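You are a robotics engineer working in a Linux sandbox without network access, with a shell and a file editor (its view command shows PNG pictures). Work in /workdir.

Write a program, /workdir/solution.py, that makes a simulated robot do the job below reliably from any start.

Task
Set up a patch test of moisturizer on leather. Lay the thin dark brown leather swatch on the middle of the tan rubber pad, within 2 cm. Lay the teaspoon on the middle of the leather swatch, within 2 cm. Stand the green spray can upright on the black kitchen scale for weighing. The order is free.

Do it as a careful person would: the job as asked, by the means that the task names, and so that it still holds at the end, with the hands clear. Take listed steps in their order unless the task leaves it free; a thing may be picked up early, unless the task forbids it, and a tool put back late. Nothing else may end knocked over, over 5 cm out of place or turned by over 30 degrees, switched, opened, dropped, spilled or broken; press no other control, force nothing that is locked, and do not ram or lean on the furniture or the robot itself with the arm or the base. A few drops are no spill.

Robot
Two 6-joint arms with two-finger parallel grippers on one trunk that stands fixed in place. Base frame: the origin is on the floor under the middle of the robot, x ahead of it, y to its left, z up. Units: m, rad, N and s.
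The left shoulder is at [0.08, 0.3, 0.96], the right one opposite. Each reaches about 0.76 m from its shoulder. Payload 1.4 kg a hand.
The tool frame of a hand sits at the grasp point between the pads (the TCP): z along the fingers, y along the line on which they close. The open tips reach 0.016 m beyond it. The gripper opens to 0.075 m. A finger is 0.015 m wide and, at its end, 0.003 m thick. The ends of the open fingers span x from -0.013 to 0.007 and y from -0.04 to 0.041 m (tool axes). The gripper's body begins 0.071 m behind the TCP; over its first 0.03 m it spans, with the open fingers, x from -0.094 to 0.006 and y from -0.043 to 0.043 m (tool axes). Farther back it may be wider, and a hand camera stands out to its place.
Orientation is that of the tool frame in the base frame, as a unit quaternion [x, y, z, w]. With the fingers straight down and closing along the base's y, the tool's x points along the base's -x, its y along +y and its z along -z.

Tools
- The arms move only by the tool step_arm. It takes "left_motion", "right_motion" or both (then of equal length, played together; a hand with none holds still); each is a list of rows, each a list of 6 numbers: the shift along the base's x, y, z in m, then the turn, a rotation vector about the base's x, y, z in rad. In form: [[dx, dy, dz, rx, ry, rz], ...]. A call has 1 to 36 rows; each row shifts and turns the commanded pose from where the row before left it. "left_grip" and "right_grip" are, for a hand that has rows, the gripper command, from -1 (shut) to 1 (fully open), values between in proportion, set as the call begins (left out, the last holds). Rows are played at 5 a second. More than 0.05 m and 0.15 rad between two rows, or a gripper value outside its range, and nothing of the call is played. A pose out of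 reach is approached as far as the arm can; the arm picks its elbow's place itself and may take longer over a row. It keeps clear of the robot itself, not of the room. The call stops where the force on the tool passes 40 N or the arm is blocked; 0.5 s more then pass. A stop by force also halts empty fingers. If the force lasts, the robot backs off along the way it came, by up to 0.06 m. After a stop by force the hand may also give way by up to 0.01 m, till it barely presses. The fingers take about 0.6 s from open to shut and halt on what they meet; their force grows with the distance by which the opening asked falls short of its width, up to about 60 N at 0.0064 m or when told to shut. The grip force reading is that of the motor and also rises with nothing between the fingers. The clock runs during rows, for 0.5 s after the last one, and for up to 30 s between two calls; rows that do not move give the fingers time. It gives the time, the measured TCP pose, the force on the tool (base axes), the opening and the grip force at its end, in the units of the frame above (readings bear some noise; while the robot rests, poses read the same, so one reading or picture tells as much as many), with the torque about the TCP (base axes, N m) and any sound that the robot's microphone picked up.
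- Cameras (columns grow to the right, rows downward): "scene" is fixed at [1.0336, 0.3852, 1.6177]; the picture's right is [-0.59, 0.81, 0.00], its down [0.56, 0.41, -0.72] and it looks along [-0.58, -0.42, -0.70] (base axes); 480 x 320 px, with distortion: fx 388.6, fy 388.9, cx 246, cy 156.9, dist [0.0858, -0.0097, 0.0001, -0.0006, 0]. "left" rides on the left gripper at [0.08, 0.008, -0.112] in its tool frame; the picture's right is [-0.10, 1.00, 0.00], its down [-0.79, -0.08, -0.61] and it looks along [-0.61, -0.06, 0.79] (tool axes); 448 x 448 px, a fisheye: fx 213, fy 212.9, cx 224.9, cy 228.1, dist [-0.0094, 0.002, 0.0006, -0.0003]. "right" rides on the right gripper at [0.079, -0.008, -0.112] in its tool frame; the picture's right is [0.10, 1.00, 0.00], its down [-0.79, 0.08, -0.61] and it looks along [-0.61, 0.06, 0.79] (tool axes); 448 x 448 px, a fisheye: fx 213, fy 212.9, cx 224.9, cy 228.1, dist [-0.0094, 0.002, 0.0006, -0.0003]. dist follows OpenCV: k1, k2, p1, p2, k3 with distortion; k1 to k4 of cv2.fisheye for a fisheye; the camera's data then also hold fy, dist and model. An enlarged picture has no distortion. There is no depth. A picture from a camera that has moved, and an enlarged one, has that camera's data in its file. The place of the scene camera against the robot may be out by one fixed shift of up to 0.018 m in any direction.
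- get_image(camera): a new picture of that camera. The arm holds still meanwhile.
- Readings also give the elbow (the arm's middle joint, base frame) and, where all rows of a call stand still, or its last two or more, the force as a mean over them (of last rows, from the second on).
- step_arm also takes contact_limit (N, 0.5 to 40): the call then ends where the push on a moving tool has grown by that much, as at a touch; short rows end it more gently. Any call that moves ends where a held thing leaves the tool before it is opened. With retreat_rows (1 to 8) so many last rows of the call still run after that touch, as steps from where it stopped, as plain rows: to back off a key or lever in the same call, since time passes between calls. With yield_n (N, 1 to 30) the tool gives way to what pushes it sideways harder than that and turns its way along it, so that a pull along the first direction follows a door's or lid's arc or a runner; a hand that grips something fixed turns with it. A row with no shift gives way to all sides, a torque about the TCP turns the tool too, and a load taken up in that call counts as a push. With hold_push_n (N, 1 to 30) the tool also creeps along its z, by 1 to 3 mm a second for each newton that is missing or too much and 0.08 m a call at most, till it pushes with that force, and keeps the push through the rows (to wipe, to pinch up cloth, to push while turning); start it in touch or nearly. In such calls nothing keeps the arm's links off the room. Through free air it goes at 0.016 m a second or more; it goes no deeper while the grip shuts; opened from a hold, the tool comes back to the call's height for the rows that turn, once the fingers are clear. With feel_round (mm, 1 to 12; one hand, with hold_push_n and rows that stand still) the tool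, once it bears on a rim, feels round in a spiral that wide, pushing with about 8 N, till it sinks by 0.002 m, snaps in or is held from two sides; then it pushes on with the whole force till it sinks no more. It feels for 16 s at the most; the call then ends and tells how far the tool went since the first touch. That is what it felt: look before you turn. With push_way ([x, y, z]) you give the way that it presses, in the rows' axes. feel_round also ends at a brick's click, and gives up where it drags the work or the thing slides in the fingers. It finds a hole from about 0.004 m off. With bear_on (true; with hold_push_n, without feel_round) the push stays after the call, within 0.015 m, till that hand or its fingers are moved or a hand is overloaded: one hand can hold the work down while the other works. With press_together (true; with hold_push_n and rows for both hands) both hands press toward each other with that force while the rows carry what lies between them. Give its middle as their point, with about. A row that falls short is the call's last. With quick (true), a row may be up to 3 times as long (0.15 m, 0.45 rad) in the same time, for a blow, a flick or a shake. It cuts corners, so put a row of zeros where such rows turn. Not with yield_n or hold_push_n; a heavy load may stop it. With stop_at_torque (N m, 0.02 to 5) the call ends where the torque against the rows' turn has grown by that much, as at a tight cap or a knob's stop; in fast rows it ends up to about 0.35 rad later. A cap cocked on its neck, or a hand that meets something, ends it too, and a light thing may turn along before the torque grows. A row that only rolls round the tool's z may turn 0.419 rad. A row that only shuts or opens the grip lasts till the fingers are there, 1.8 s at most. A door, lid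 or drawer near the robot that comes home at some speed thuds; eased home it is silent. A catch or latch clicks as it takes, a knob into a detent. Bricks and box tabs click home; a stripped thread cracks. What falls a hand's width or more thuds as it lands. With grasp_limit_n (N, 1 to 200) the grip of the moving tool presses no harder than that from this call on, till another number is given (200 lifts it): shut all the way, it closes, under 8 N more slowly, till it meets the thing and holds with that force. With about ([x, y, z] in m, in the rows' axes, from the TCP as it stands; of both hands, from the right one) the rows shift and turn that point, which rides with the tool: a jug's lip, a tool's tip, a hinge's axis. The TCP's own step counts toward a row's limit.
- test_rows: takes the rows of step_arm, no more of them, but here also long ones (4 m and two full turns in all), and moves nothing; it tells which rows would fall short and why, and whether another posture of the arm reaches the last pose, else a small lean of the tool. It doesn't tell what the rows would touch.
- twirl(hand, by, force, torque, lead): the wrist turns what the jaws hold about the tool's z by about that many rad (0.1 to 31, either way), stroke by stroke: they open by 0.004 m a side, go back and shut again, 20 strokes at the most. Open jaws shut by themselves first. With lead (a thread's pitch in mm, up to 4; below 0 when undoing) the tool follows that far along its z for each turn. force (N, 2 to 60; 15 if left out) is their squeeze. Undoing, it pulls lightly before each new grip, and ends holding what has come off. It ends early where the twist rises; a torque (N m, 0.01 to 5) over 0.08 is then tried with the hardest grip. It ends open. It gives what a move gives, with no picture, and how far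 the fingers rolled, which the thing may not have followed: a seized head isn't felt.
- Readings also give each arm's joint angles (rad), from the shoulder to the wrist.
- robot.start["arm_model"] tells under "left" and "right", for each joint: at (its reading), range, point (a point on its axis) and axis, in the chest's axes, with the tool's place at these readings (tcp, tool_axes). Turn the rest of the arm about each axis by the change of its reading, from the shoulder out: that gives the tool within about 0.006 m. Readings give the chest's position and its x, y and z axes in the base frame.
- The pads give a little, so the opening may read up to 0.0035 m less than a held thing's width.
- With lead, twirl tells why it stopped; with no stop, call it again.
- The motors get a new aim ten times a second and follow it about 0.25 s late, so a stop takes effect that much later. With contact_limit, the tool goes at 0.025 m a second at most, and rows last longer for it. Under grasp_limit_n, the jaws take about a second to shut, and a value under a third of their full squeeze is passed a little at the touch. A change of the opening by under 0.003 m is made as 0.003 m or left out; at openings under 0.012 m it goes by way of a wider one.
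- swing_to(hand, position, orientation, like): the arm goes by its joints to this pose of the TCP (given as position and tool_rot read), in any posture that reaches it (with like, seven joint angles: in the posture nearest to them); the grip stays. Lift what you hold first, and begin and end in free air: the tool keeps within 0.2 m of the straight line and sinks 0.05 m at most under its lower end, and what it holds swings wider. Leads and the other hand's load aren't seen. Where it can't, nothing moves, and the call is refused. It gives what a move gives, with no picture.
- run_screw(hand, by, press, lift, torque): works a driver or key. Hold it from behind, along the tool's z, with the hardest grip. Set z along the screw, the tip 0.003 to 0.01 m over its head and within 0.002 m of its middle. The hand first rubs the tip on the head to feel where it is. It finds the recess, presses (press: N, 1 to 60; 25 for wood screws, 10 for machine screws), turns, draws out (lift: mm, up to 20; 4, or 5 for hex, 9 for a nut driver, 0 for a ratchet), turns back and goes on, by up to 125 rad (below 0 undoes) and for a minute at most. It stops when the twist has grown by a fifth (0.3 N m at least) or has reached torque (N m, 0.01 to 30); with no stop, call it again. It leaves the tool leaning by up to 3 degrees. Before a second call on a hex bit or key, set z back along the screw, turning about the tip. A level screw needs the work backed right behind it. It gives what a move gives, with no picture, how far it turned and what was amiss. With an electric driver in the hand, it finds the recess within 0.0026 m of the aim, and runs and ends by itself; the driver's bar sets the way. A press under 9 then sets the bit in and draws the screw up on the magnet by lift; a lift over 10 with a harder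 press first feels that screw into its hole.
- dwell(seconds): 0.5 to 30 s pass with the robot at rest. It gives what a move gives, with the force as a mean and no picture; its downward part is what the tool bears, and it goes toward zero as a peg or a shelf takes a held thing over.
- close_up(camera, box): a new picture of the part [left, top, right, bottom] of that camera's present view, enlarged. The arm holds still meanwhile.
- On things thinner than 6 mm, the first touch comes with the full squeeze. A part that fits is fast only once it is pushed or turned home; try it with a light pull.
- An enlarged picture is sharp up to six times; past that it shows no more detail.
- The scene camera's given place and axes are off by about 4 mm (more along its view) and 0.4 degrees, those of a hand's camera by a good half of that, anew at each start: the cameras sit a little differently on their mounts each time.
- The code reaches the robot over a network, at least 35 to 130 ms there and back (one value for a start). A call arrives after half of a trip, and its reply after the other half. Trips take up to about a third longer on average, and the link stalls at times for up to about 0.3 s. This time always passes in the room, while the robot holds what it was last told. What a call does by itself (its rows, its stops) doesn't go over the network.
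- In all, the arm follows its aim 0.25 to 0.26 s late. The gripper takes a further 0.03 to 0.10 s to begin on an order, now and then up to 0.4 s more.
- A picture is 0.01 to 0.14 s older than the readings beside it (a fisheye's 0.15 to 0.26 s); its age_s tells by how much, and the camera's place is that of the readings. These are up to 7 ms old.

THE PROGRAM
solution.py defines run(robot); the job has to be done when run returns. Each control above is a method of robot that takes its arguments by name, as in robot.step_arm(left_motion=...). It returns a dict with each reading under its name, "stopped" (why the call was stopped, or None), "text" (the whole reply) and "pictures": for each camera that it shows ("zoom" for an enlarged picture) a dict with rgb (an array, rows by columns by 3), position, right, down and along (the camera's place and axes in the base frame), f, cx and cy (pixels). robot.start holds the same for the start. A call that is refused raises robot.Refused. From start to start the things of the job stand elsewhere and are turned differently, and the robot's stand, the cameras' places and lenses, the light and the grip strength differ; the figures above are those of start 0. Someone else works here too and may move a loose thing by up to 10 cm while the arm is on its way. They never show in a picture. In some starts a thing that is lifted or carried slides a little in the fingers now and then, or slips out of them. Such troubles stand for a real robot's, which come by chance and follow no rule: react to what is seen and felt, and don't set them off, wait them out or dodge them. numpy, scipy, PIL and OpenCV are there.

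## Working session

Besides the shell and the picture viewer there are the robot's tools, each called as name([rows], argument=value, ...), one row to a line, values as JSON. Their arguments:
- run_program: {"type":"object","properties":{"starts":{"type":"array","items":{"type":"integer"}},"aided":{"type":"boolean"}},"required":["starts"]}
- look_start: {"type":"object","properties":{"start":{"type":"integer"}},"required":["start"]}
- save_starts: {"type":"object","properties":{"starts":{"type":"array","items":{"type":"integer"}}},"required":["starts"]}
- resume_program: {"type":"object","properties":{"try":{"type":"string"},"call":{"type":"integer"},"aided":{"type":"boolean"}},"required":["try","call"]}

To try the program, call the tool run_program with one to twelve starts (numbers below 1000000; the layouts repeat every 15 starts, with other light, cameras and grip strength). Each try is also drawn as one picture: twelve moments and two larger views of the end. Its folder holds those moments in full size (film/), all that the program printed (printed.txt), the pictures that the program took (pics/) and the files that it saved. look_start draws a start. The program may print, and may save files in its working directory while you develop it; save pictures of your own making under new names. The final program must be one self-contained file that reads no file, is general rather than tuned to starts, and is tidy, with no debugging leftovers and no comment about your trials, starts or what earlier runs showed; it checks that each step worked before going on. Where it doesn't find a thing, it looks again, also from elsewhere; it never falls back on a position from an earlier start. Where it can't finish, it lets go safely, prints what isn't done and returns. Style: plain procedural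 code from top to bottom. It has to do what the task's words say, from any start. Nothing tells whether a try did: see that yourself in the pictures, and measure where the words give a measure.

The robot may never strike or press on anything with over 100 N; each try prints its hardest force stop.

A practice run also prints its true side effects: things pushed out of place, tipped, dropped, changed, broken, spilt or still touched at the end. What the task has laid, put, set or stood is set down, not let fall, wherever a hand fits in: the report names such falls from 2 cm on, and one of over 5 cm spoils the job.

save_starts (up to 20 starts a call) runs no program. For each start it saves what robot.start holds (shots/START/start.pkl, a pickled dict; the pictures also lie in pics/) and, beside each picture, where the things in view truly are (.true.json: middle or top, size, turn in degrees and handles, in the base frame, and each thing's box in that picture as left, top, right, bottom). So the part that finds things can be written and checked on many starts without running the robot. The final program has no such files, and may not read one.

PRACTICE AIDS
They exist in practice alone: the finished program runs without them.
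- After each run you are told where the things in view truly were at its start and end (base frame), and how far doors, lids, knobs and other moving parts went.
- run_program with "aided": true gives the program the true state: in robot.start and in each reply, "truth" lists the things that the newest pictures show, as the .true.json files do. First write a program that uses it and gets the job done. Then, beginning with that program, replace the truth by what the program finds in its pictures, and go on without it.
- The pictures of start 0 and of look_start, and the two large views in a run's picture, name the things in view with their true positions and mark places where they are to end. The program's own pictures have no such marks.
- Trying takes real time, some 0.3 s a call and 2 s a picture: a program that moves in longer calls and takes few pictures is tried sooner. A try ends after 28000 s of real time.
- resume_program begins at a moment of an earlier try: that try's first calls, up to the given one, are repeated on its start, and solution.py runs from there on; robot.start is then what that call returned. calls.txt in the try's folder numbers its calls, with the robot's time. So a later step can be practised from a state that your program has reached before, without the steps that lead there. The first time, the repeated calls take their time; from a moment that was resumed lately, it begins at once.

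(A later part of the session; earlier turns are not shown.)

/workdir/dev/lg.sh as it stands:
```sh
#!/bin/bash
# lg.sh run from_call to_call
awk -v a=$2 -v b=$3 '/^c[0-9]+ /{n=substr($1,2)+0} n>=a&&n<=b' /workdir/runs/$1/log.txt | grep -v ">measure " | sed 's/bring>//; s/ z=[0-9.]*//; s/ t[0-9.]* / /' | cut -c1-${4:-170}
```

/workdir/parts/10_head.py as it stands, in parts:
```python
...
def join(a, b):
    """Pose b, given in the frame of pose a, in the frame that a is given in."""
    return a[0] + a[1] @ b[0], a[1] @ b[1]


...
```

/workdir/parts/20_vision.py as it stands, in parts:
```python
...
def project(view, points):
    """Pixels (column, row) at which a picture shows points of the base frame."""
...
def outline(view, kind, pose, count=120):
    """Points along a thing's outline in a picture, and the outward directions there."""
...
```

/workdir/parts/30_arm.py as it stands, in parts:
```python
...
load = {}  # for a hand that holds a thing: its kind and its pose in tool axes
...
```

```bash
cd /workdir; dev/lg.sh 010_start4 40 62; echo ------; dev/lg.sh 010_start9 14 32
```

```text
c43 take_can>travel r n10 d=[41 25 -28] p=[342 -324 1052] F=[2.3, -2.1, 3.9] gap=0.0749/0.2 
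  fit#27 hand take_can>locate_hand scale=0.68 can=0.73 at [218 -305 1017] d=[5 14 11] rot=[1.5 0.7 3. ]
  fit#28 hand take_can>locate_hand can=0.70 at [444 -305 919] d=[-2 0 -3] rot=[0. 0. 0.]
c45 take_can>move r n5 d=[49 15 -14] p=[385 -330 1026] F=[-2.6, -0.6, -2.7] gap=0.0749/0.0 
c46 take_can>move r n2 d=[3 1 6] p=[389 -328 1033] F=[-2.1, -1.4, -1.8] gap=0.0749/0.1 
  fit#29 hand take_can>locate_hand scale=0.39 can=0.86 at [258 -320 986] d=[-1 4 -1] rot=[ 0.5 -0.4 -0.7]
  fit#30 hand take_can>locate_hand can=0.73 at [441 -331 913] d=[-1 0 -1] rot=[0. 0. 0.]
c48 take_can>move r n2 d=[7 0 -2] p=[397 -330 1032] F=[-1.1, -1.7, -1.3] gap=0.0749/0.0 
c49 take_can>move r n6 d=[45 -3 -0] p=[442 -333 1032] F=[-3.0, 0.5, -1.4] gap=0.0749/0.1 
  fit#31 hand take_can>locate_hand scale=0.32 can=0.75 at [313 -325 985] d=[0 2 -0] rot=[ 0.1  0.  -0.4]
  fit#32 hand take_can>locate_hand can=0.69 at [443 -332 913] d=[-0 0 -1] rot=[ 0.1 -0.   0. ]
c51 take_can>grip r n7 d=[0 0 0] p=[442 -334 1033] F=[-2.8, 0.38, -0.3] gap=0.0511/58.3 
    TRUE can [0.449, -0.312, 1.01] -124.0 0 [0.914, 1.105]
c52 take_can>grip>move r n4 d=[0 0 40] p=[439 -334 1052] F=[-0.1, 1.2, -4.9] gap=0.0511/57.7 
    TRUE can [0.444, -0.311, 1.027] -123.0 4 [0.929, 1.125]
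c53 take_can>grip>move r n3 d=[3 -0 22] p=[445 -333 1088] F=[-0.7, 0.0, -0.2] gap=0.04/57.7 stopped in row 3 (right hand): the held thing left the tool; the commanded pos
    TRUE can [0.433, -0.309, 1.011] -130.0 4 [0.913, 1.109]
PRINT the right arm was stopped: stopped in row 3 (right hand): the held thing left the tool; the commanded pose is now the measured one
c54 park>travel r n15 d=[-145 -38 -12] p=[298 -371 1070] F=[-1.0, 1.2, 0.5] gap=0.0403/58.0 
    TRUE can [0.251, -0.336, 1.024] -134.0 26 [0.922, 1.125]
    TRUE can [0.252, -0.336, 1.024] -134.0 26 [0.922, 1.125]
c60 take_can>travel r n14 d=[45 46 -18] p=[345 -327 1059] F=[-0.3, 0.9, 1.5] gap=0.0749/0.0  heard: thud
    TRUE can [0.243, -0.356, 0.026] -81.0 90 [-0.009, 0.062]
c61 take_can>travel>move r n2 d=[-2 2 -7] p=[343 -325 1053] F=[1.1, -0.7, 2.7] gap=0.0749/0.1 
PRINT the can is out of the right hand's sight
------
c14 take_swatch>move l n5 d=[7 -3 -52] p=[415 1 1010] F=[-0.3, -0.7, 3.1] gap=0.06/0.1 
c16 take_swatch>move l n6 d=[40 -29 -0] p=[452 -29 1013] F=[-3.3, 2.7, 1.8] gap=0.06/0.2 
c17 take_swatch>move l n2 d=[2 0 -3] p=[455 -29 1008] F=[-2.7, 1.8, 0.2] gap=0.06/0.0 
c19 take_swatch>grip l n7 d=[0 0 0] p=[455 -29 1010] F=[-2.06, 1.27, 0.7] gap=0.001/57.1 
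    TRUE swatch [0.51, -0.07, 1.011] -90.0 1 [1.008, 1.013]
    TRUE pot [0.51, -0.07, 0.962] -90.0 0 [0.914, 1.009]
c20 take_swatch>grip>move l n4 d=[0 0 40] p=[456 -30 1036] F=[0.0, 0.0, -2.7] gap=0.001/57.0 
    TRUE swatch [0.511, -0.071, 1.033] -90.0 3 [1.026, 1.039]
c21 take_swatch>grip>move l n2 d=[-1 1 14] p=[455 -28 1049] F=[0.7, -2.2, -2.5] gap=0.001/57.1 
    TRUE swatch [0.51, -0.07, 1.048] -90.0 2 [1.044, 1.051]
c22 lay_swatch>travel l n21 d=[-6 278 -38] p=[449 249 1024] F=[-0.2, 0.0, 1.9] gap=0.0/40.6 stopped in row 21 (left hand): the held thing left the tool; the commanded pos
    TRUE swatch [0.532, 0.223, 0.927] -68.0 0 [0.926, 0.928]
c23 withdraw l n3 d=[0 0 0] p=[448 249 1024] F=[-0.13, 0.09, -0.01] gap=0.024/0.0 
c24 withdraw>move l n7 d=[-60 20 33] p=[390 269 1060] F=[1.9, -1.5, 1.0] gap=0.024/0.0 
PRINT the swatch has slipped out of the left hand
c25 park>travel l n21 d=[-90 77 20] p=[298 346 1076] F=[-1.1, -1.7, -3.3] gap=0.024/0.0 
PRINT Not done: swatch, can, spoon
bias {'left': '[-2 -4 0]', 'right': '[0 0 0]'}
```

View /workdir/runs/010_start4/film.png

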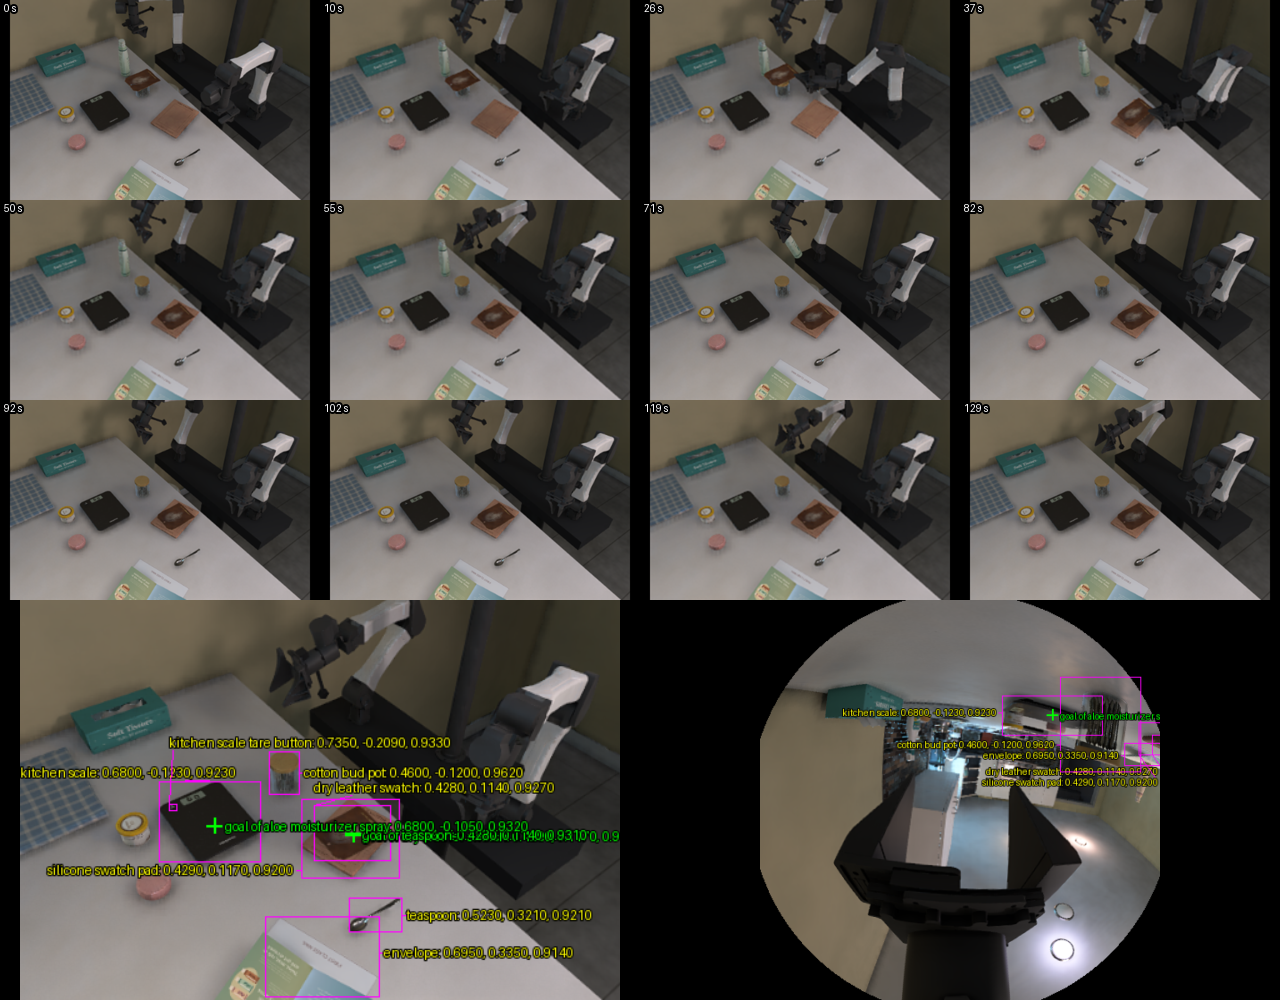

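```bash
cd /workdir; for s in 1 5 6 7 10; do echo == $s; grep -A400 "take_spoon>travel" runs/010_start$s/log.txt | grep -v ">measure" | grep -E "TRUE spoon|PRINT|take_spoon>grip |take_spoon>locate_hand spoon|take_spoon l|let_go" | sed 's/bring>//; s/ z=[0-9.]*//; s/ t[0-9.]* / /; s/ rot=.*//' | awk '/grip l/{g=1;k=0} g&&/TRUE/{k++; if(k>2){last=$0; next}} /let_go/{print last} {print}' | cut -c1-130; done
```

```text
== 1
    TRUE spoon [0.528, 0.258, 0.921] 3.0 6 [0.913, 0.93]
    TRUE spoon [0.528, 0.259, 0.921] 3.0 0 [0.914, 0.928]
  fit#45 hand take_spoon>locate_hand spoon=0.27 at [554 288 904] d=[-1 -7 1]
PRINT the left hand does not see the spoon where it should be
  fit#57 hand take_spoon>locate_hand spoon=0.91 at [532 270 915] d=[1 0 -1]
  fit#59 hand take_spoon>locate_hand spoon=1.00 at [534 270 915] d=[0 0 -0]
c111 take_spoon l n2 d=[0 0 8] p=[523 268 931] F=[-0.8, -1.7, 3.9] gap=0.0279/0.1 
  fit#61 hand take_spoon>locate_hand spoon=1.00 at [535 270 914] d=[-0 0 0]
c113 take_spoon>grip l n7 d=[0 0 0] p=[524 268 930] F=[-2.41, -0.25, 2.01] gap=0.0055/27.4 
    TRUE spoon [0.529, 0.256, 0.921] 4.0 14 [0.911, 0.932]
    TRUE spoon [0.524, 0.257, 0.941] 4.0 15 [0.927, 0.955]
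    TRUE spoon [0.549, 0.002, 0.935] -15.0 14 [0.925, 0.946]
c129 lay_spoon>let_go l n3 d=[0 0 0] p=[547 19 947] F=[1.99, -0.94, 0.67] gap=0.0244/0.1 
== 5
  fit#49 hand take_spoon>locate_hand spoon=0.91 at [456 370 907] d=[1 -0 -1]
  fit#51 hand take_spoon>locate_hand spoon=0.98 at [453 365 912] d=[1 0 -1]
c98 take_spoon l n2 d=[0 0 8] p=[442 365 934] F=[-0.5, 1.1, 4.6] gap=0.0281/0.0 
  fit#53 hand take_spoon>locate_hand spoon=1.00 at [453 365 913] d=[2 -0 -1]
c100 take_spoon>grip l n7 d=[0 0 0] p=[442 364 935] F=[-0.19, 0.51, 4.24] gap=0.0053/27.4 
    TRUE spoon [0.439, 0.376, 0.921] 2.0 18 [0.91, 0.933]
    TRUE spoon [0.436, 0.375, 0.949] 2.0 18 [0.936, 0.963]
    TRUE spoon [0.387, 0.107, 0.935] -28.0 20 [0.923, 0.947]
c119 lay_spoon>let_go l n3 d=[0 0 0] p=[396 105 949] F=[2.1, -0.16, 8.45] gap=0.0242/0.1 
== 6
    TRUE spoon [0.393, 0.299, 0.921] 0.0 18 [0.91, 0.933]
    TRUE spoon [0.39, 0.298, 0.921] 0.0 18 [0.91, 0.933]
  fit#45 hand take_spoon>locate_hand spoon=0.49 at [441 293 918] d=[1 -11 1]
PRINT the left hand does not see the spoon where it should be
  fit#54 hand take_spoon>locate_hand spoon=0.86 at [384 282 917] d=[-1 0 -1]
  fit#56 hand take_spoon>locate_hand spoon=0.95 at [396 284 912] d=[-1 -0 -2]
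c106 take_spoon l n2 d=[0 0 8] p=[385 283 933] F=[-0.3, 0.7, 3.7] gap=0.0281/0.1 
  fit#58 hand take_spoon>locate_hand spoon=0.99 at [398 283 912] d=[1 0 -3]
c108 take_spoon>grip l n7 d=[0 0 0] p=[385 283 935] F=[-2.81, 0.16, 1.69] gap=0.0053/27.7 
    TRUE spoon [0.39, 0.295, 0.921] 1.0 19 [0.909, 0.933]
    TRUE spoon [0.386, 0.295, 0.949] 1.0 19 [0.935, 0.963]
    TRUE spoon [0.439, 0.09, 0.935] -20.0 20 [0.923, 0.947]
c127 lay_spoon>let_go l n3 d=[0 0 0] p=[433 84 948] F=[0.36, 1.13, 5.79] gap=0.0243/0.1 
== 7
    TRUE spoon [0.582, 0.209, 0.921] -5.0 13 [0.911, 0.932]
  fit#44 hand take_spoon>locate_hand spoon=0.28 at [553 164 912] d=[1 -1 1]
PRINT the left hand does not see the spoon where it should be
  fit#53 hand take_spoon>locate_hand spoon=0.84 at [577 223 909] d=[2 -0 -0]
  fit#55 hand take_spoon>locate_hand spoon=0.98 at [577 228 915] d=[3 1 0]
c109 take_spoon l n2 d=[0 0 8] p=[556 227 931] F=[-3.3, -1.1, 2.9] gap=0.028/0.0 
  fit#57 hand take_spoon>locate_hand spoon=1.00 at [572 224 914] d=[1 0 0]
c111 take_spoon l n2 d=[-0 -2 0] p=[554 227 931] F=[-3.6, 0.3, 3.3] gap=0.028/0.1 
  fit#59 hand take_spoon>locate_hand spoon=0.99 at [571 224 915] d=[2 0 -0]
c113 take_spoon l n2 d=[-0 -1 0] p=[553 227 930] F=[-3.5, -0.1, 2.2] gap=0.028/0.0 
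  fit#61 hand take_spoon>locate_hand spoon=0.99 at [570 225 914] d=[2 0 -0]
c115 take_spoon l n2 d=[-0 -2 0] p=[553 227 930] F=[-2.4, 1.5, 2.3] gap=0.0281/0.1 
  fit#63 hand take_spoon>locate_hand spoon=1.00 at [570 224 914] d=[2 0 -0]
c117 take_spoon l n2 d=[-0 -1 0] p=[553 227 930] F=[-3.9, 1.6, 2.2] gap=0.0281/0.4 
c118 take_spoon>grip l n7 d=[0 0 0] p=[554 228 930] F=[-2.99, 1.07, 1.43] gap=0.005/24.4 
    TRUE spoon [0.582, 0.207, 0.921] -4.0 2 [0.913, 0.929]
    TRUE spoon [0.578, 0.207, 0.94] -4.0 3 [0.93, 0.95]
    TRUE spoon [0.549, -0.068, 0.936] -35.0 3 [0.926, 0.946]
c132 lay_spoon>let_go l n3 d=[0 0 0] p=[534 -48 948] F=[-0.71, 1.16, -0.87] gap=0.024/0.2 
== 10
  fit#46 hand take_spoon>locate_hand spoon=0.86 at [541 233 920] d=[0 1 -0]
  fit#48 hand take_spoon>locate_hand spoon=1.00 at [536 245 914] d=[2 1 -1]
c100 take_spoon l n2 d=[0 0 8] p=[525 243 927] F=[-2.3, -0.4, 1.8] gap=0.0279/0.1 
  fit#50 hand take_spoon>locate_hand spoon=1.00 at [537 244 915] d=[3 0 -1]
c102 take_spoon>grip l n7 d=[0 0 0] p=[524 244 926] F=[0.5, -0.46, 2.14] gap=0.0059/23.5 
    TRUE spoon [0.522, 0.232, 0.921] 2.0 12 [0.911, 0.931]
    TRUE spoon [0.52, 0.233, 0.953] 2.0 12 [0.941, 0.964]
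    TRUE spoon [0.533, 0.129, 0.935] -18.0 12 [0.925, 0.945]
c122 lay_spoon>let_go l n3 d=[0 0 0] p=[539 145 940] F=[5.38, -1.45, 4.54] gap=0.0239/0.1 
```

```bash
cd /workdir; cat > dev/t10.py <<'E'
import pickle,json,glob
for f in ('parts/10_head.py','parts/20_vision.py'): exec(open('/workdir/'+f).read())
ims=[]
for s,i in ((1,61),(5,53),(6,58),(7,63),(10,50)):
    F=pickle.load(open(f'runs/010_start{s}/fits.pkl','rb')); f=F[i]; v=f['view']
    # tool pose from nominal camera mount
    C=np.array([v['right'],v['down'],v['along']]).T
    M=np.array([[-0.10,1.0,0],[-.79,-.08,-.61],[-.61,-.06,.79]]).T; u,_,w=np.linalg.svd(M); M=u@w
    R=C@M.T; p=v['position']-R@[0.08,0.008,-0.112]
    im=cv2.resize(v['rgb'][130:270,155:295,::-1],None,fx=4,fy=4,interpolation=cv2.INTER_CUBIC)
    def dot(P,c):
        for u in project(v,P): cv2.circle(im,(int((u[0]-155+.5)*4),int((u[1]-130+.5)*4)),1,c,-1)
    dot(np.array([[0.007,y,z] for y in (-.014,0,.014) for z in (0,0.008,0.016)])@R.T+p,(0,0,255))
    dot(outline(v,'spoon',join(f['change'],f['things']['spoon']),70)[0],(0,255,0))
    ims.append(im)
ims.append(ims[0]*0)
cv2.imwrite('dev/m.png',np.vstack([np.hstack(ims[:3]),np.hstack(ims[3:])]))
E
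python3 dev/t10.py; cat shots/0/pics/000_left.json | head -c 900
```

```text
{"position": [0.3191, 0.3094, 0.9967], "right": [0.0983, 0.9951, 0.0086], "down": [0.7833, -0.0828, 0.6161], "along": [0.6138, -0.0539, -0.7876], "f": 213.0, "cx": 224.9, "cy": 228.1, "fy": 212.9, "dist": [-0.0094, 0.002, 0.0006, -0.0003], "model": "fisheye", "age_s": 0.223}
```

View /workdir/dev/m.png

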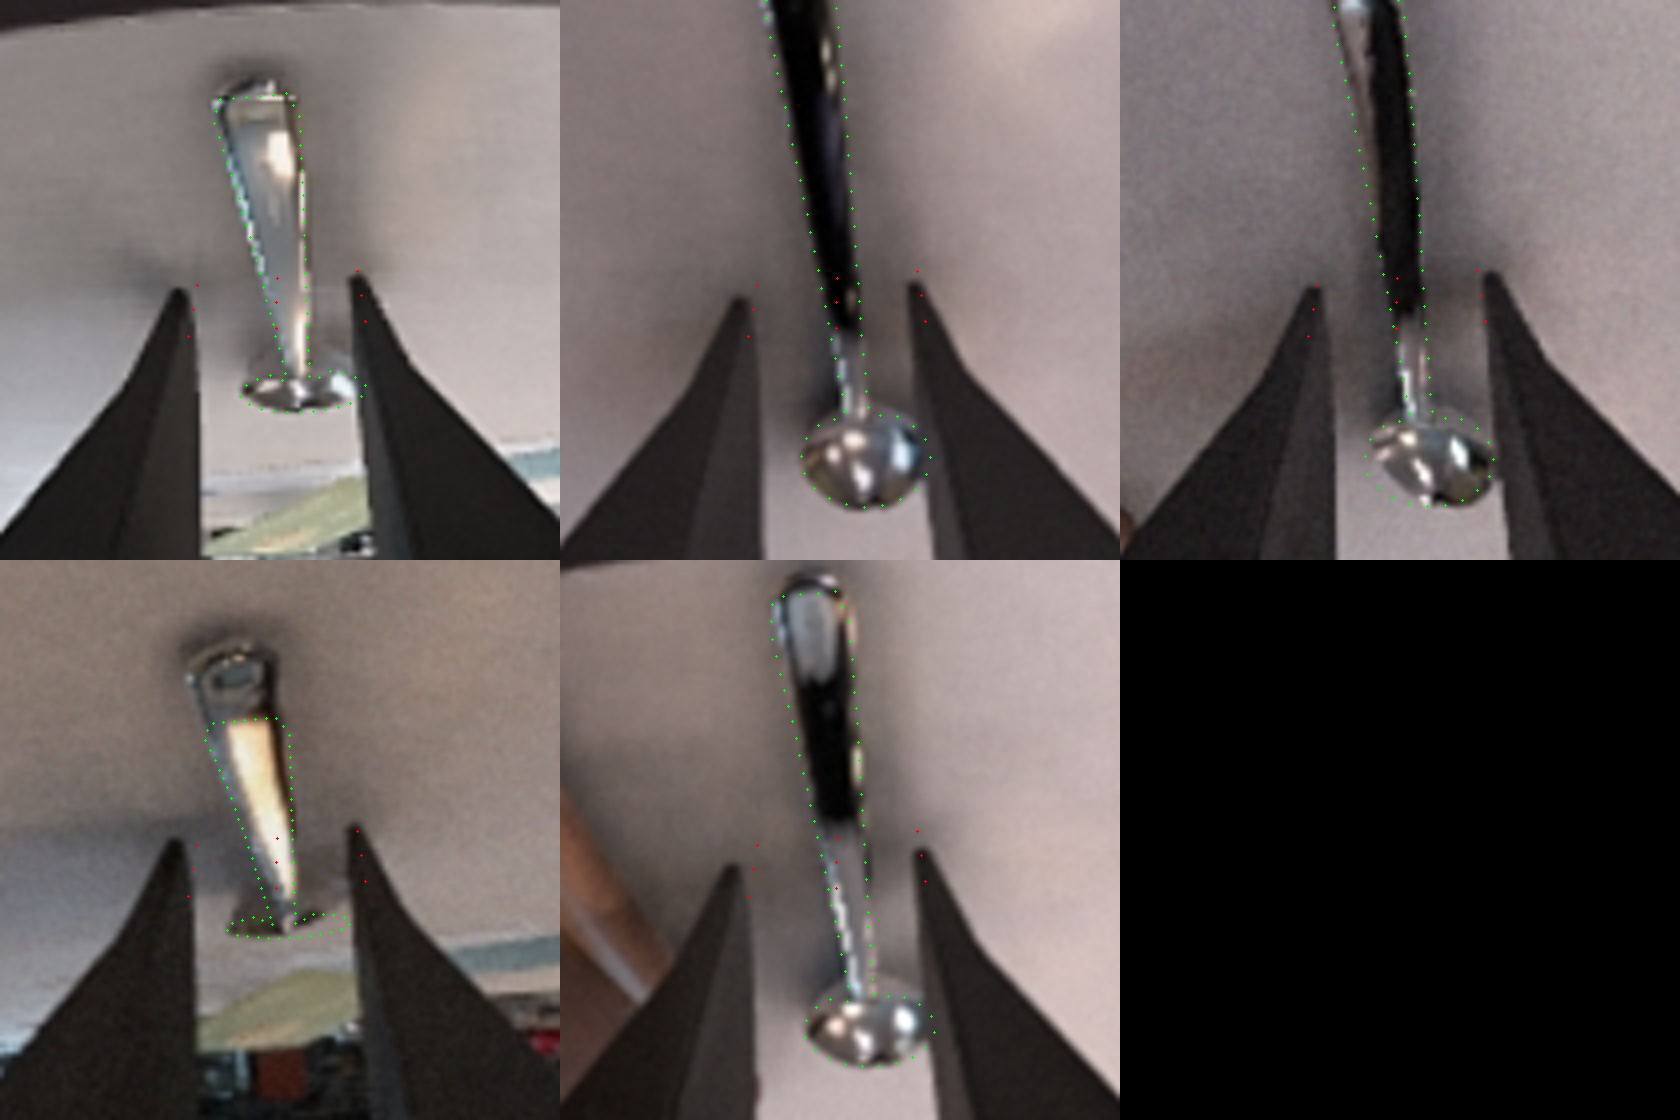

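```bash
cd /workdir && wc -l parts/* && cat parts/10_head.py parts/20_vision.py
```

```text
  114 parts/10_head.py
  202 parts/20_vision.py
  227 parts/30_arm.py
  159 parts/40_plan.py
  225 parts/50_find.py
  202 parts/60_steps.py
 1129 total
"""Patch test: leather swatch onto the pad, spray can onto the scale, teaspoon onto the swatch.

The scene camera finds the things by colour and outline. The hand camera measures each one again
from close by, in the frame of the arm's own readings, before it is gripped or laid on.
A pose is a pair (position, rotation matrix). Lengths are in m, angles in rad.
"""
import itertools

import cv2
import numpy as np
from scipy.spatial import ConvexHull
from scipy.spatial.transform import Rotation

DEG = np.pi / 180
UP = np.array([0.0, 0.0, 1.0])

# Heights of the surfaces that things rest on.
TABLE = 0.914
PAD_TOP = TABLE + 0.012
SCALE_TOP = TABLE + 0.018
POT_TOP = TABLE + 0.095


# ---------------------------------------------------------------- geometry

def turn(vector):
    """The rotation matrix of a rotation vector, or of each in a list."""
    vector = np.asarray(vector, float)
    return cv2.Rodrigues(vector)[0] if vector.ndim == 1 else Rotation.from_rotvec(vector).as_matrix()


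def turn_between(a, b):
    return Rotation.from_matrix(b @ a.T).as_rotvec()


def heading(vector):
    return np.arctan2(vector[1], vector[0])


def level(angle):
    return np.array([np.cos(angle), np.sin(angle), 0.0])


def apart(a, b):
    """Distance between two points as seen from above."""
    return float(np.hypot(a[0] - b[0], a[1] - b[1]))


def at_height(point, z):
    return np.array([point[0], point[1], z])


def join(a, b):
    """Pose b, given in the frame of pose a, in the frame that a is given in."""
    return a[0] + a[1] @ b[0], a[1] @ b[1]


def inverse(a):
    return -a[1].T @ a[0], a[1].T


def moved(pose, shift):
    return pose[0] + shift, pose[1]


def backed(pose, back, up=0.0):
    """A tool pose drawn back along its fingers, and raised."""
    return moved(pose, up * UP - back * pose[1][:, 2])


def pointing(yaw, pitch, roll=0.0):
    """Tool axes with the fingers toward yaw, dipped by pitch; at roll 0 they close level."""
    return turn(yaw * UP) @ turn([0, np.pi / 2 + pitch, 0]) @ turn(roll * UP)


def slab(length, width, corner, layers):
    """Points on a box with rounded corners; layers are (height, inset)."""
    points = []
    for (z, inset), k, a in itertools.product(layers, range(4), (0, 30, 60, 90)):
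        middle = np.sign(level((90 * k + 45) * DEG)) * [length / 2 - corner, width / 2 - corner, 0]
        points.append(middle + (corner - inset) * level((90 * k + a) * DEG) + z * UP)
    return np.array(points)


def spoon_rim():
    """The rim of the teaspoon, in order round it; its bowl is at +x."""
    side = [(-0.069, 0.0035, 0.002), (-0.064, 0.0046, 0.002), (-0.046, 0.0042, 0.002), (-0.026, 0.0035, 0.005),
            (-0.002, 0.0027, 0.010), (0.017, 0.0022, 0.013), (0.023, 0.003, 0.012)]
    side += [(0.0465 - 0.0235 * np.cos(a), 0.0145 * np.sin(a), 0.010) for a in np.arange(25, 180, 15) * DEG]
    return np.vstack([side, (np.array(side) * [1, -1, 1])[::-1]])


# Each thing's points, about the middle of its underside.
SHAPE = {
    "pad": slab(0.15, 0.2, 0.006, [(0.002, 0), (0.009, 0), (0.012, 0.003)]),
    "scale": slab(0.17, 0.22, 0.02, [(0.004, 0.002), (0.016, 0), (0.018, 0.001)]),
    "swatch": np.array([(x, s * y, z) for x, y in [(-0.074, 0.0595), (0.059, 0.060), (0.074, 0.045)]
                        for s in (1, -1) for z in (0, 0.002)]),
    "can": np.array([r * level(a) + z * UP for a in np.arange(0, 360, 15) * DEG for z, r in
                     [(0.001, 0.024), (0.006, 0.026), (0.125, 0.026), (0.145, 0.0245), (0.17, 0.0215),
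                      (0.204, 0.0165), (0.221, 0.0145)]]),
    "spoon": spoon_rim(),
}

# Tones against the table top, each with its spread: log brightness, log red/green, log green/blue.
# A second tone is that of a glossy surface where it mirrors the light.
TONE = {
    "table": [((0.0, 0.0, 0.0), (0.5, 0.07, 0.07))],
    "pad": [((-0.44, 0.26, 0.19), (0.35, 0.07, 0.07))],
    "swatch": [((-1.05, 0.35, 0.29), (0.30, 0.11, 0.12))],
    "can": [((-0.15, -0.07, 0.09), (0.45, 0.045, 0.06))],
    "scale": [((-1.40, 0.03, 0.03), (0.45, 0.08, 0.16)), ((-0.70, 0.02, -0.17), (0.25, 0.06, 0.07))],
}


# ---------------------------------------------------------------- pictures

def project(view, points):
    """Pixels (column, row) at which a picture shows points of the base frame."""
    d = (np.asarray(points, float) - view["position"]) @ np.array([view["right"], view["down"], view["along"]]).T
    side = np.maximum(np.hypot(d[..., 0], d[..., 1]), 1e-9)
    if view.get("model") == "fisheye":
        r = np.arctan2(side, d[..., 2])
    else:
        r = np.minimum(side / np.maximum(d[..., 2], 1e-6), 20.0 if view.get("model") is None else 2.0)
    k = view.get("dist", (0, 0))
    r = r * (1 + k[0] * r ** 2 + k[1] * r ** 4) / side
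    return np.stack([view["cx"] + view["f"] * r * d[..., 0],
                     view["cy"] + view.get("fy", view["f"]) * r * d[..., 1]], -1)


def in_picture(view, pixels):
    rows, columns = view["rgb"].shape[:2]
    inside = (pixels > 2).all(-1) & (pixels < [columns - 3, rows - 3]).all(-1)
    if view.get("model") == "fisheye":
        inside &= np.hypot(pixels[..., 0] - view["cx"], pixels[..., 1] - view["cy"]) < 1.03 * view["f"]
    return inside


def sample(image, pixels):
    return cv2.remap(image, pixels.astype(np.float32), None, cv2.INTER_LINEAR, borderMode=cv2.BORDER_REPLICATE)


def grid(z, step):
    """Points that cover the work area at one height."""
    x, y = np.meshgrid(np.arange(0.15, 1.05, step), np.arange(-0.7, 0.7, step), indexing="ij")
    return np.dstack([x, y, np.full_like(x, z)])


def develop(picture, white=None):
    """A picture with its tones, measured against the table top's (white)."""
    light = np.log(cv2.GaussianBlur(picture["rgb"].astype(np.float32), (0, 0), 0.8) + 6)
    tone = np.dstack([light[..., 1], light[..., 0] - light[..., 1], light[..., 1] - light[..., 2]])
    if white is None:
        pixels = project(picture, grid(TABLE, 0.005)[56:140, 50:230])
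        pixels = np.unique((pixels[in_picture(picture, pixels)] // 2 * 2).astype(int), axis=0)
        pixels = pixels[picture["rgb"][pixels[:, 1], pixels[:, 0]].max(-1) < 245]
        seen = tone[pixels[:, 1], pixels[:, 0]] if len(pixels) > 200 else tone.reshape(-1, 3)
        seen = seen[seen[:, 0] >= np.percentile(seen[:, 0], 40)]
        white = np.median(seen[seen[:, 1] <= np.percentile(seen[:, 1], 20) + 0.12], axis=0)
    tone = tone - white
    tone[..., 1:] *= np.clip((255 - picture["rgb"].max(-1, keepdims=True)) / 12, 0, 1)
    return dict(picture, white=white, tone=tone)


def likeness(view, kind):
    """For each pixel, from 0 to 1, how much it looks like a part of that thing."""
    if kind == "spoon":
        grey = view["rgb"][..., 1]
        ground = cv2.medianBlur(np.ascontiguousarray(grey), 15).astype(np.float32)
        return 1 - np.exp(-(np.log((grey + np.float32(6)) / (ground + 6)) / 0.2) ** 2)
    return np.max([np.exp(-0.5 * (((view["tone"] - mean) / spread) ** 2).sum(-1))
                   for mean, spread in np.float32(TONE[kind])], 0)


def outline(view, kind, pose, count=120):
    """Points along a thing's outline in a picture, and the outward directions there."""
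    points = SHAPE[kind] @ pose[1].T + pose[0]
    rays = points - view["position"]
    rays /= np.linalg.norm(rays, axis=1, keepdims=True)
    order = np.arange(len(points))
    if kind != "spoon":
        frame = np.linalg.svd(rays.mean(0)[None])[2]
        flat = rays @ frame[1:].T / np.maximum(np.abs(rays @ frame[0]), 0.05)[:, None]
        order = ConvexHull(flat, qhull_options="QJ").vertices
    order = np.append(order, order[0])
    way = np.append(0, np.cumsum(np.linalg.norm(np.diff(rays[order], axis=0), axis=1)))
    stops = np.linspace(0, way[-1], count, endpoint=False)
    rim = np.stack([np.interp(stops, way, points[order, k]) for k in range(3)], 1)
    pixels = project(view, rim)
    tangent = np.roll(pixels, -1, 0) - np.roll(pixels, 1, 0)
    outward = tangent[:, ::-1] * [1, -1] / (np.linalg.norm(tangent, axis=1, keepdims=True) + 1e-9)
    return rim, outward * np.sign(np.sum(outward * (pixels - pixels.mean(0))))


def edge_strength(view, kind, like, pixels, outward, span):
    """From 0 to 1: how well the picture shows that thing's border at these pixels."""
    step = sample(view["tone"], pixels - span * outward) - sample(view["tone"], pixels + span * outward)
    step = np.linalg.norm(step * np.float32([1, 3, 3]), axis=-1)
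    if kind == "spoon":
        beyond = sample(view["tone"], pixels + (span + 2) * outward) - sample(view["tone"], pixels + (3 * span + 2) * outward)
        weight = 1 / (1 + np.abs(beyond[..., 0]) / 0.25)
    else:
        inner, outer = (sample(like, pixels + s * (span + 1.5) * outward) for s in (-1, 1))
        weight = (0.15 + 0.85 * np.sqrt(inner)) * (1 - 0.6 * outer)
    return step / (step + 0.15) * weight * in_picture(view, pixels)


def fit_together(view, things, pivot, spread):
    """Lay the outlines of things on a picture, by one shift and one turn about a pivot, each within its spread.

    Gives that move as a pose, and for each thing the share of its outline that lies on clear edges.
    """
    spread, like = np.array(spread, float), {kind: likeness(view, kind) for kind in things}

    def change(x):
        axes = turn(x[3:] * spread[3:])
        return pivot + x[:3] * spread[:3] - axes @ pivot, axes

    def shown(rim, xs):
        points = (rim - pivot) @ turn(xs[:, 3:] * spread[3:]).transpose(0, 2, 1)
        return project(view, points + (pivot + xs[:, :3] * spread[:3])[:, None])

    def edges(kind, x, reach):
        """Along an outline: how far off the nearest edge is, how clear it is, and how x moves the outline."""
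        rim, outward = outline(view, kind, join(change(x), things[kind]))
        pixels = shown((rim - change(x)[0]) @ change(x)[1], x + np.vstack([np.zeros(6), 0.01 * np.eye(6)]))
        steps = np.linspace(-reach, reach, 41)
        strength = edge_strength(view, kind, like[kind], pixels[0][:, None] + steps[:, None] * outward[:, None],
                                 outward[:, None], 1.0)
        crest = np.maximum(strength - 0.85 * strength.max(1, keepdims=True), 0)
        crest *= np.abs(steps - steps[strength.argmax(1), None]) < 2
        return (crest @ steps / (crest.sum(1) + 1e-9), np.minimum(strength.max(1) / 0.3, 1) ** 2,
                np.sum((pixels[1:] - pixels[0]) * outward, -1).T / 0.01, in_picture(view, pixels[0]))

    trials = np.random.default_rng(0).normal(size=(6000, 6))
    scores = -0.003 * (trials ** 2).sum(1)
    for kind, pose in things.items():
        rim, outward = outline(view, kind, pose, int(80 / len(things) ** 0.5))
        scores += edge_strength(view, kind, like[kind], shown(rim, trials), outward, 2.5).mean(1)
    slack = [[max(1.2, 0.0015 * len(things) ** 0.5 * view["f"] / np.linalg.norm(pose[0] - view["position"]))]
             for pose in things.values()]
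    best = (0.0, np.zeros(6), np.zeros(len(things)))
    for x in trials[np.argsort(-scores)[:6]]:
        for reach in (4, 4, 3, 3, 2, 2) if list(things) == ["spoon"] else (12, 9, 6, 4, 3, 3):
            miss, clear, slope, inside = map(np.concatenate, zip(*(edges(kind, x, reach) for kind in things)))
            step = np.zeros(6)
            for _ in range(4):
                weight = 0.2 * clear / (1 + ((miss - slope @ step) / (0.5 + reach / 4)) ** 2)
                step = np.linalg.solve(slope.T * weight @ slope + np.eye(6), slope.T @ (weight * miss) - x)
            x = x + step
        on_edge = clear.reshape(len(things), -1) * (np.abs(miss - slope @ step).reshape(len(things), -1) < slack)
        shares = on_edge.mean(1) / np.maximum(inside.reshape(len(things), -1).mean(1), 0.75)
        if shares.sum() > best[0] and np.abs(x).max() < 5:
            best = (shares.sum(), x, shares)
    return change(best[1]), dict(zip(things, map(float, best[2])))


def fit(view, kind, guess, spread):
    """A thing's pose in a picture, near a guess, and the share of its outline that is seen."""
    change, shares = fit_together(view, {kind: guess}, guess[0], spread)
    return join(change, guess), shares[kind]


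def from_above(view, image, places):
    pixels = project(view, places)
    return sample(image, pixels) * in_picture(view, pixels)


def footprint_scores(view, kind, places, step):
    """For each place and a number of yaws: how well a flat thing and the ground round it match the picture."""
    like = likeness(view, kind)
    if kind == "spoon":
        grounds = ["table"] if places[0, 0, 2] == TABLE else ["pad", "swatch", "scale"]
        ground = np.max([likeness(view, k) for k in grounds], 0) * (1 - like)
    else:
        ground = likeness(view, "table") if kind == "scale" else 1 - like
    like, ground = (from_above(view, image, places + 0.7 * SHAPE[kind][:, 2].max() * UP) for image in (like, ground))
    parts = [SHAPE[kind][SHAPE[kind][:, 0] * s > 0.02 * s] for s in (1, -1)] if kind == "spoon" else [SHAPE[kind]]
    yaws = np.arange(0, 360, 5) * DEG if kind == "spoon" else np.arange(0, 180, 10) * DEG
    size, scores = int((np.linalg.norm(SHAPE[kind][:, :2], axis=1).max() + 0.03) / step), []
    for yaw in yaws:
        bodies = np.zeros((len(parts), 2 * size + 1, 2 * size + 1), np.uint8)
        for body, part in zip(bodies, parts):
            corners = ((part @ turn(yaw * UP).T)[:, 1::-1] / step + size) * 16
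            cv2.fillConvexPoly(body, cv2.convexHull(corners.astype(np.int32)), 1, shift=4)
        away = cv2.distanceTransform(1 - bodies.max(0), cv2.DIST_L2, 3) * step
        ring = (away > 0.006) & (away < 0.025)
        filled = [cv2.filter2D(like, -1, np.float32(body / body.sum())) for body in bodies]
        scores.append(np.prod(filled, 0) * cv2.filter2D(ground, -1, np.float32(ring / ring.sum())) ** 2)
    return np.array(scores), yaws


def column_scores(view, places):
    """For each place: how well an upright can there matches the picture."""
    like = likeness(view, "can")
    across = np.cross(places - view["position"], UP)
    across /= np.linalg.norm(across, axis=-1, keepdims=True) + 1e-9
    inside, left, right = (np.mean([from_above(view, like, places + z * UP + side * across)
                                    for z in np.arange(-0.01, 0.235, 0.02)], 0) for side in (0, 0.038, -0.038))
    beyond = np.mean([from_above(view, like, places + z * UP) for z in (-0.08, -0.06, 0.27, 0.29)], 0)
    return (inside - (left + right) / 2 - 0.3 * beyond)[None], [0.0]


def candidates(view, kind, z, count=3):
    """The likeliest poses of a thing that rests at height z, with their scores, from a whole picture."""
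    step = 0.0025 if kind == "spoon" else 0.005
    places = grid(z, step)
    scores, yaws = column_scores(view, places) if kind == "can" else footprint_scores(view, kind, places, step)
    best, found = scores.max(0), []
    for _ in range(count):
        i, j = np.unravel_index(best.argmax(), best.shape)
        found.append((float(best[i, j]), (places[i, j], turn(yaws[scores[:, i, j].argmax()] * UP))))
        best[np.linalg.norm(places - places[i, j], axis=-1) < 0.07] = -1
    return found
```

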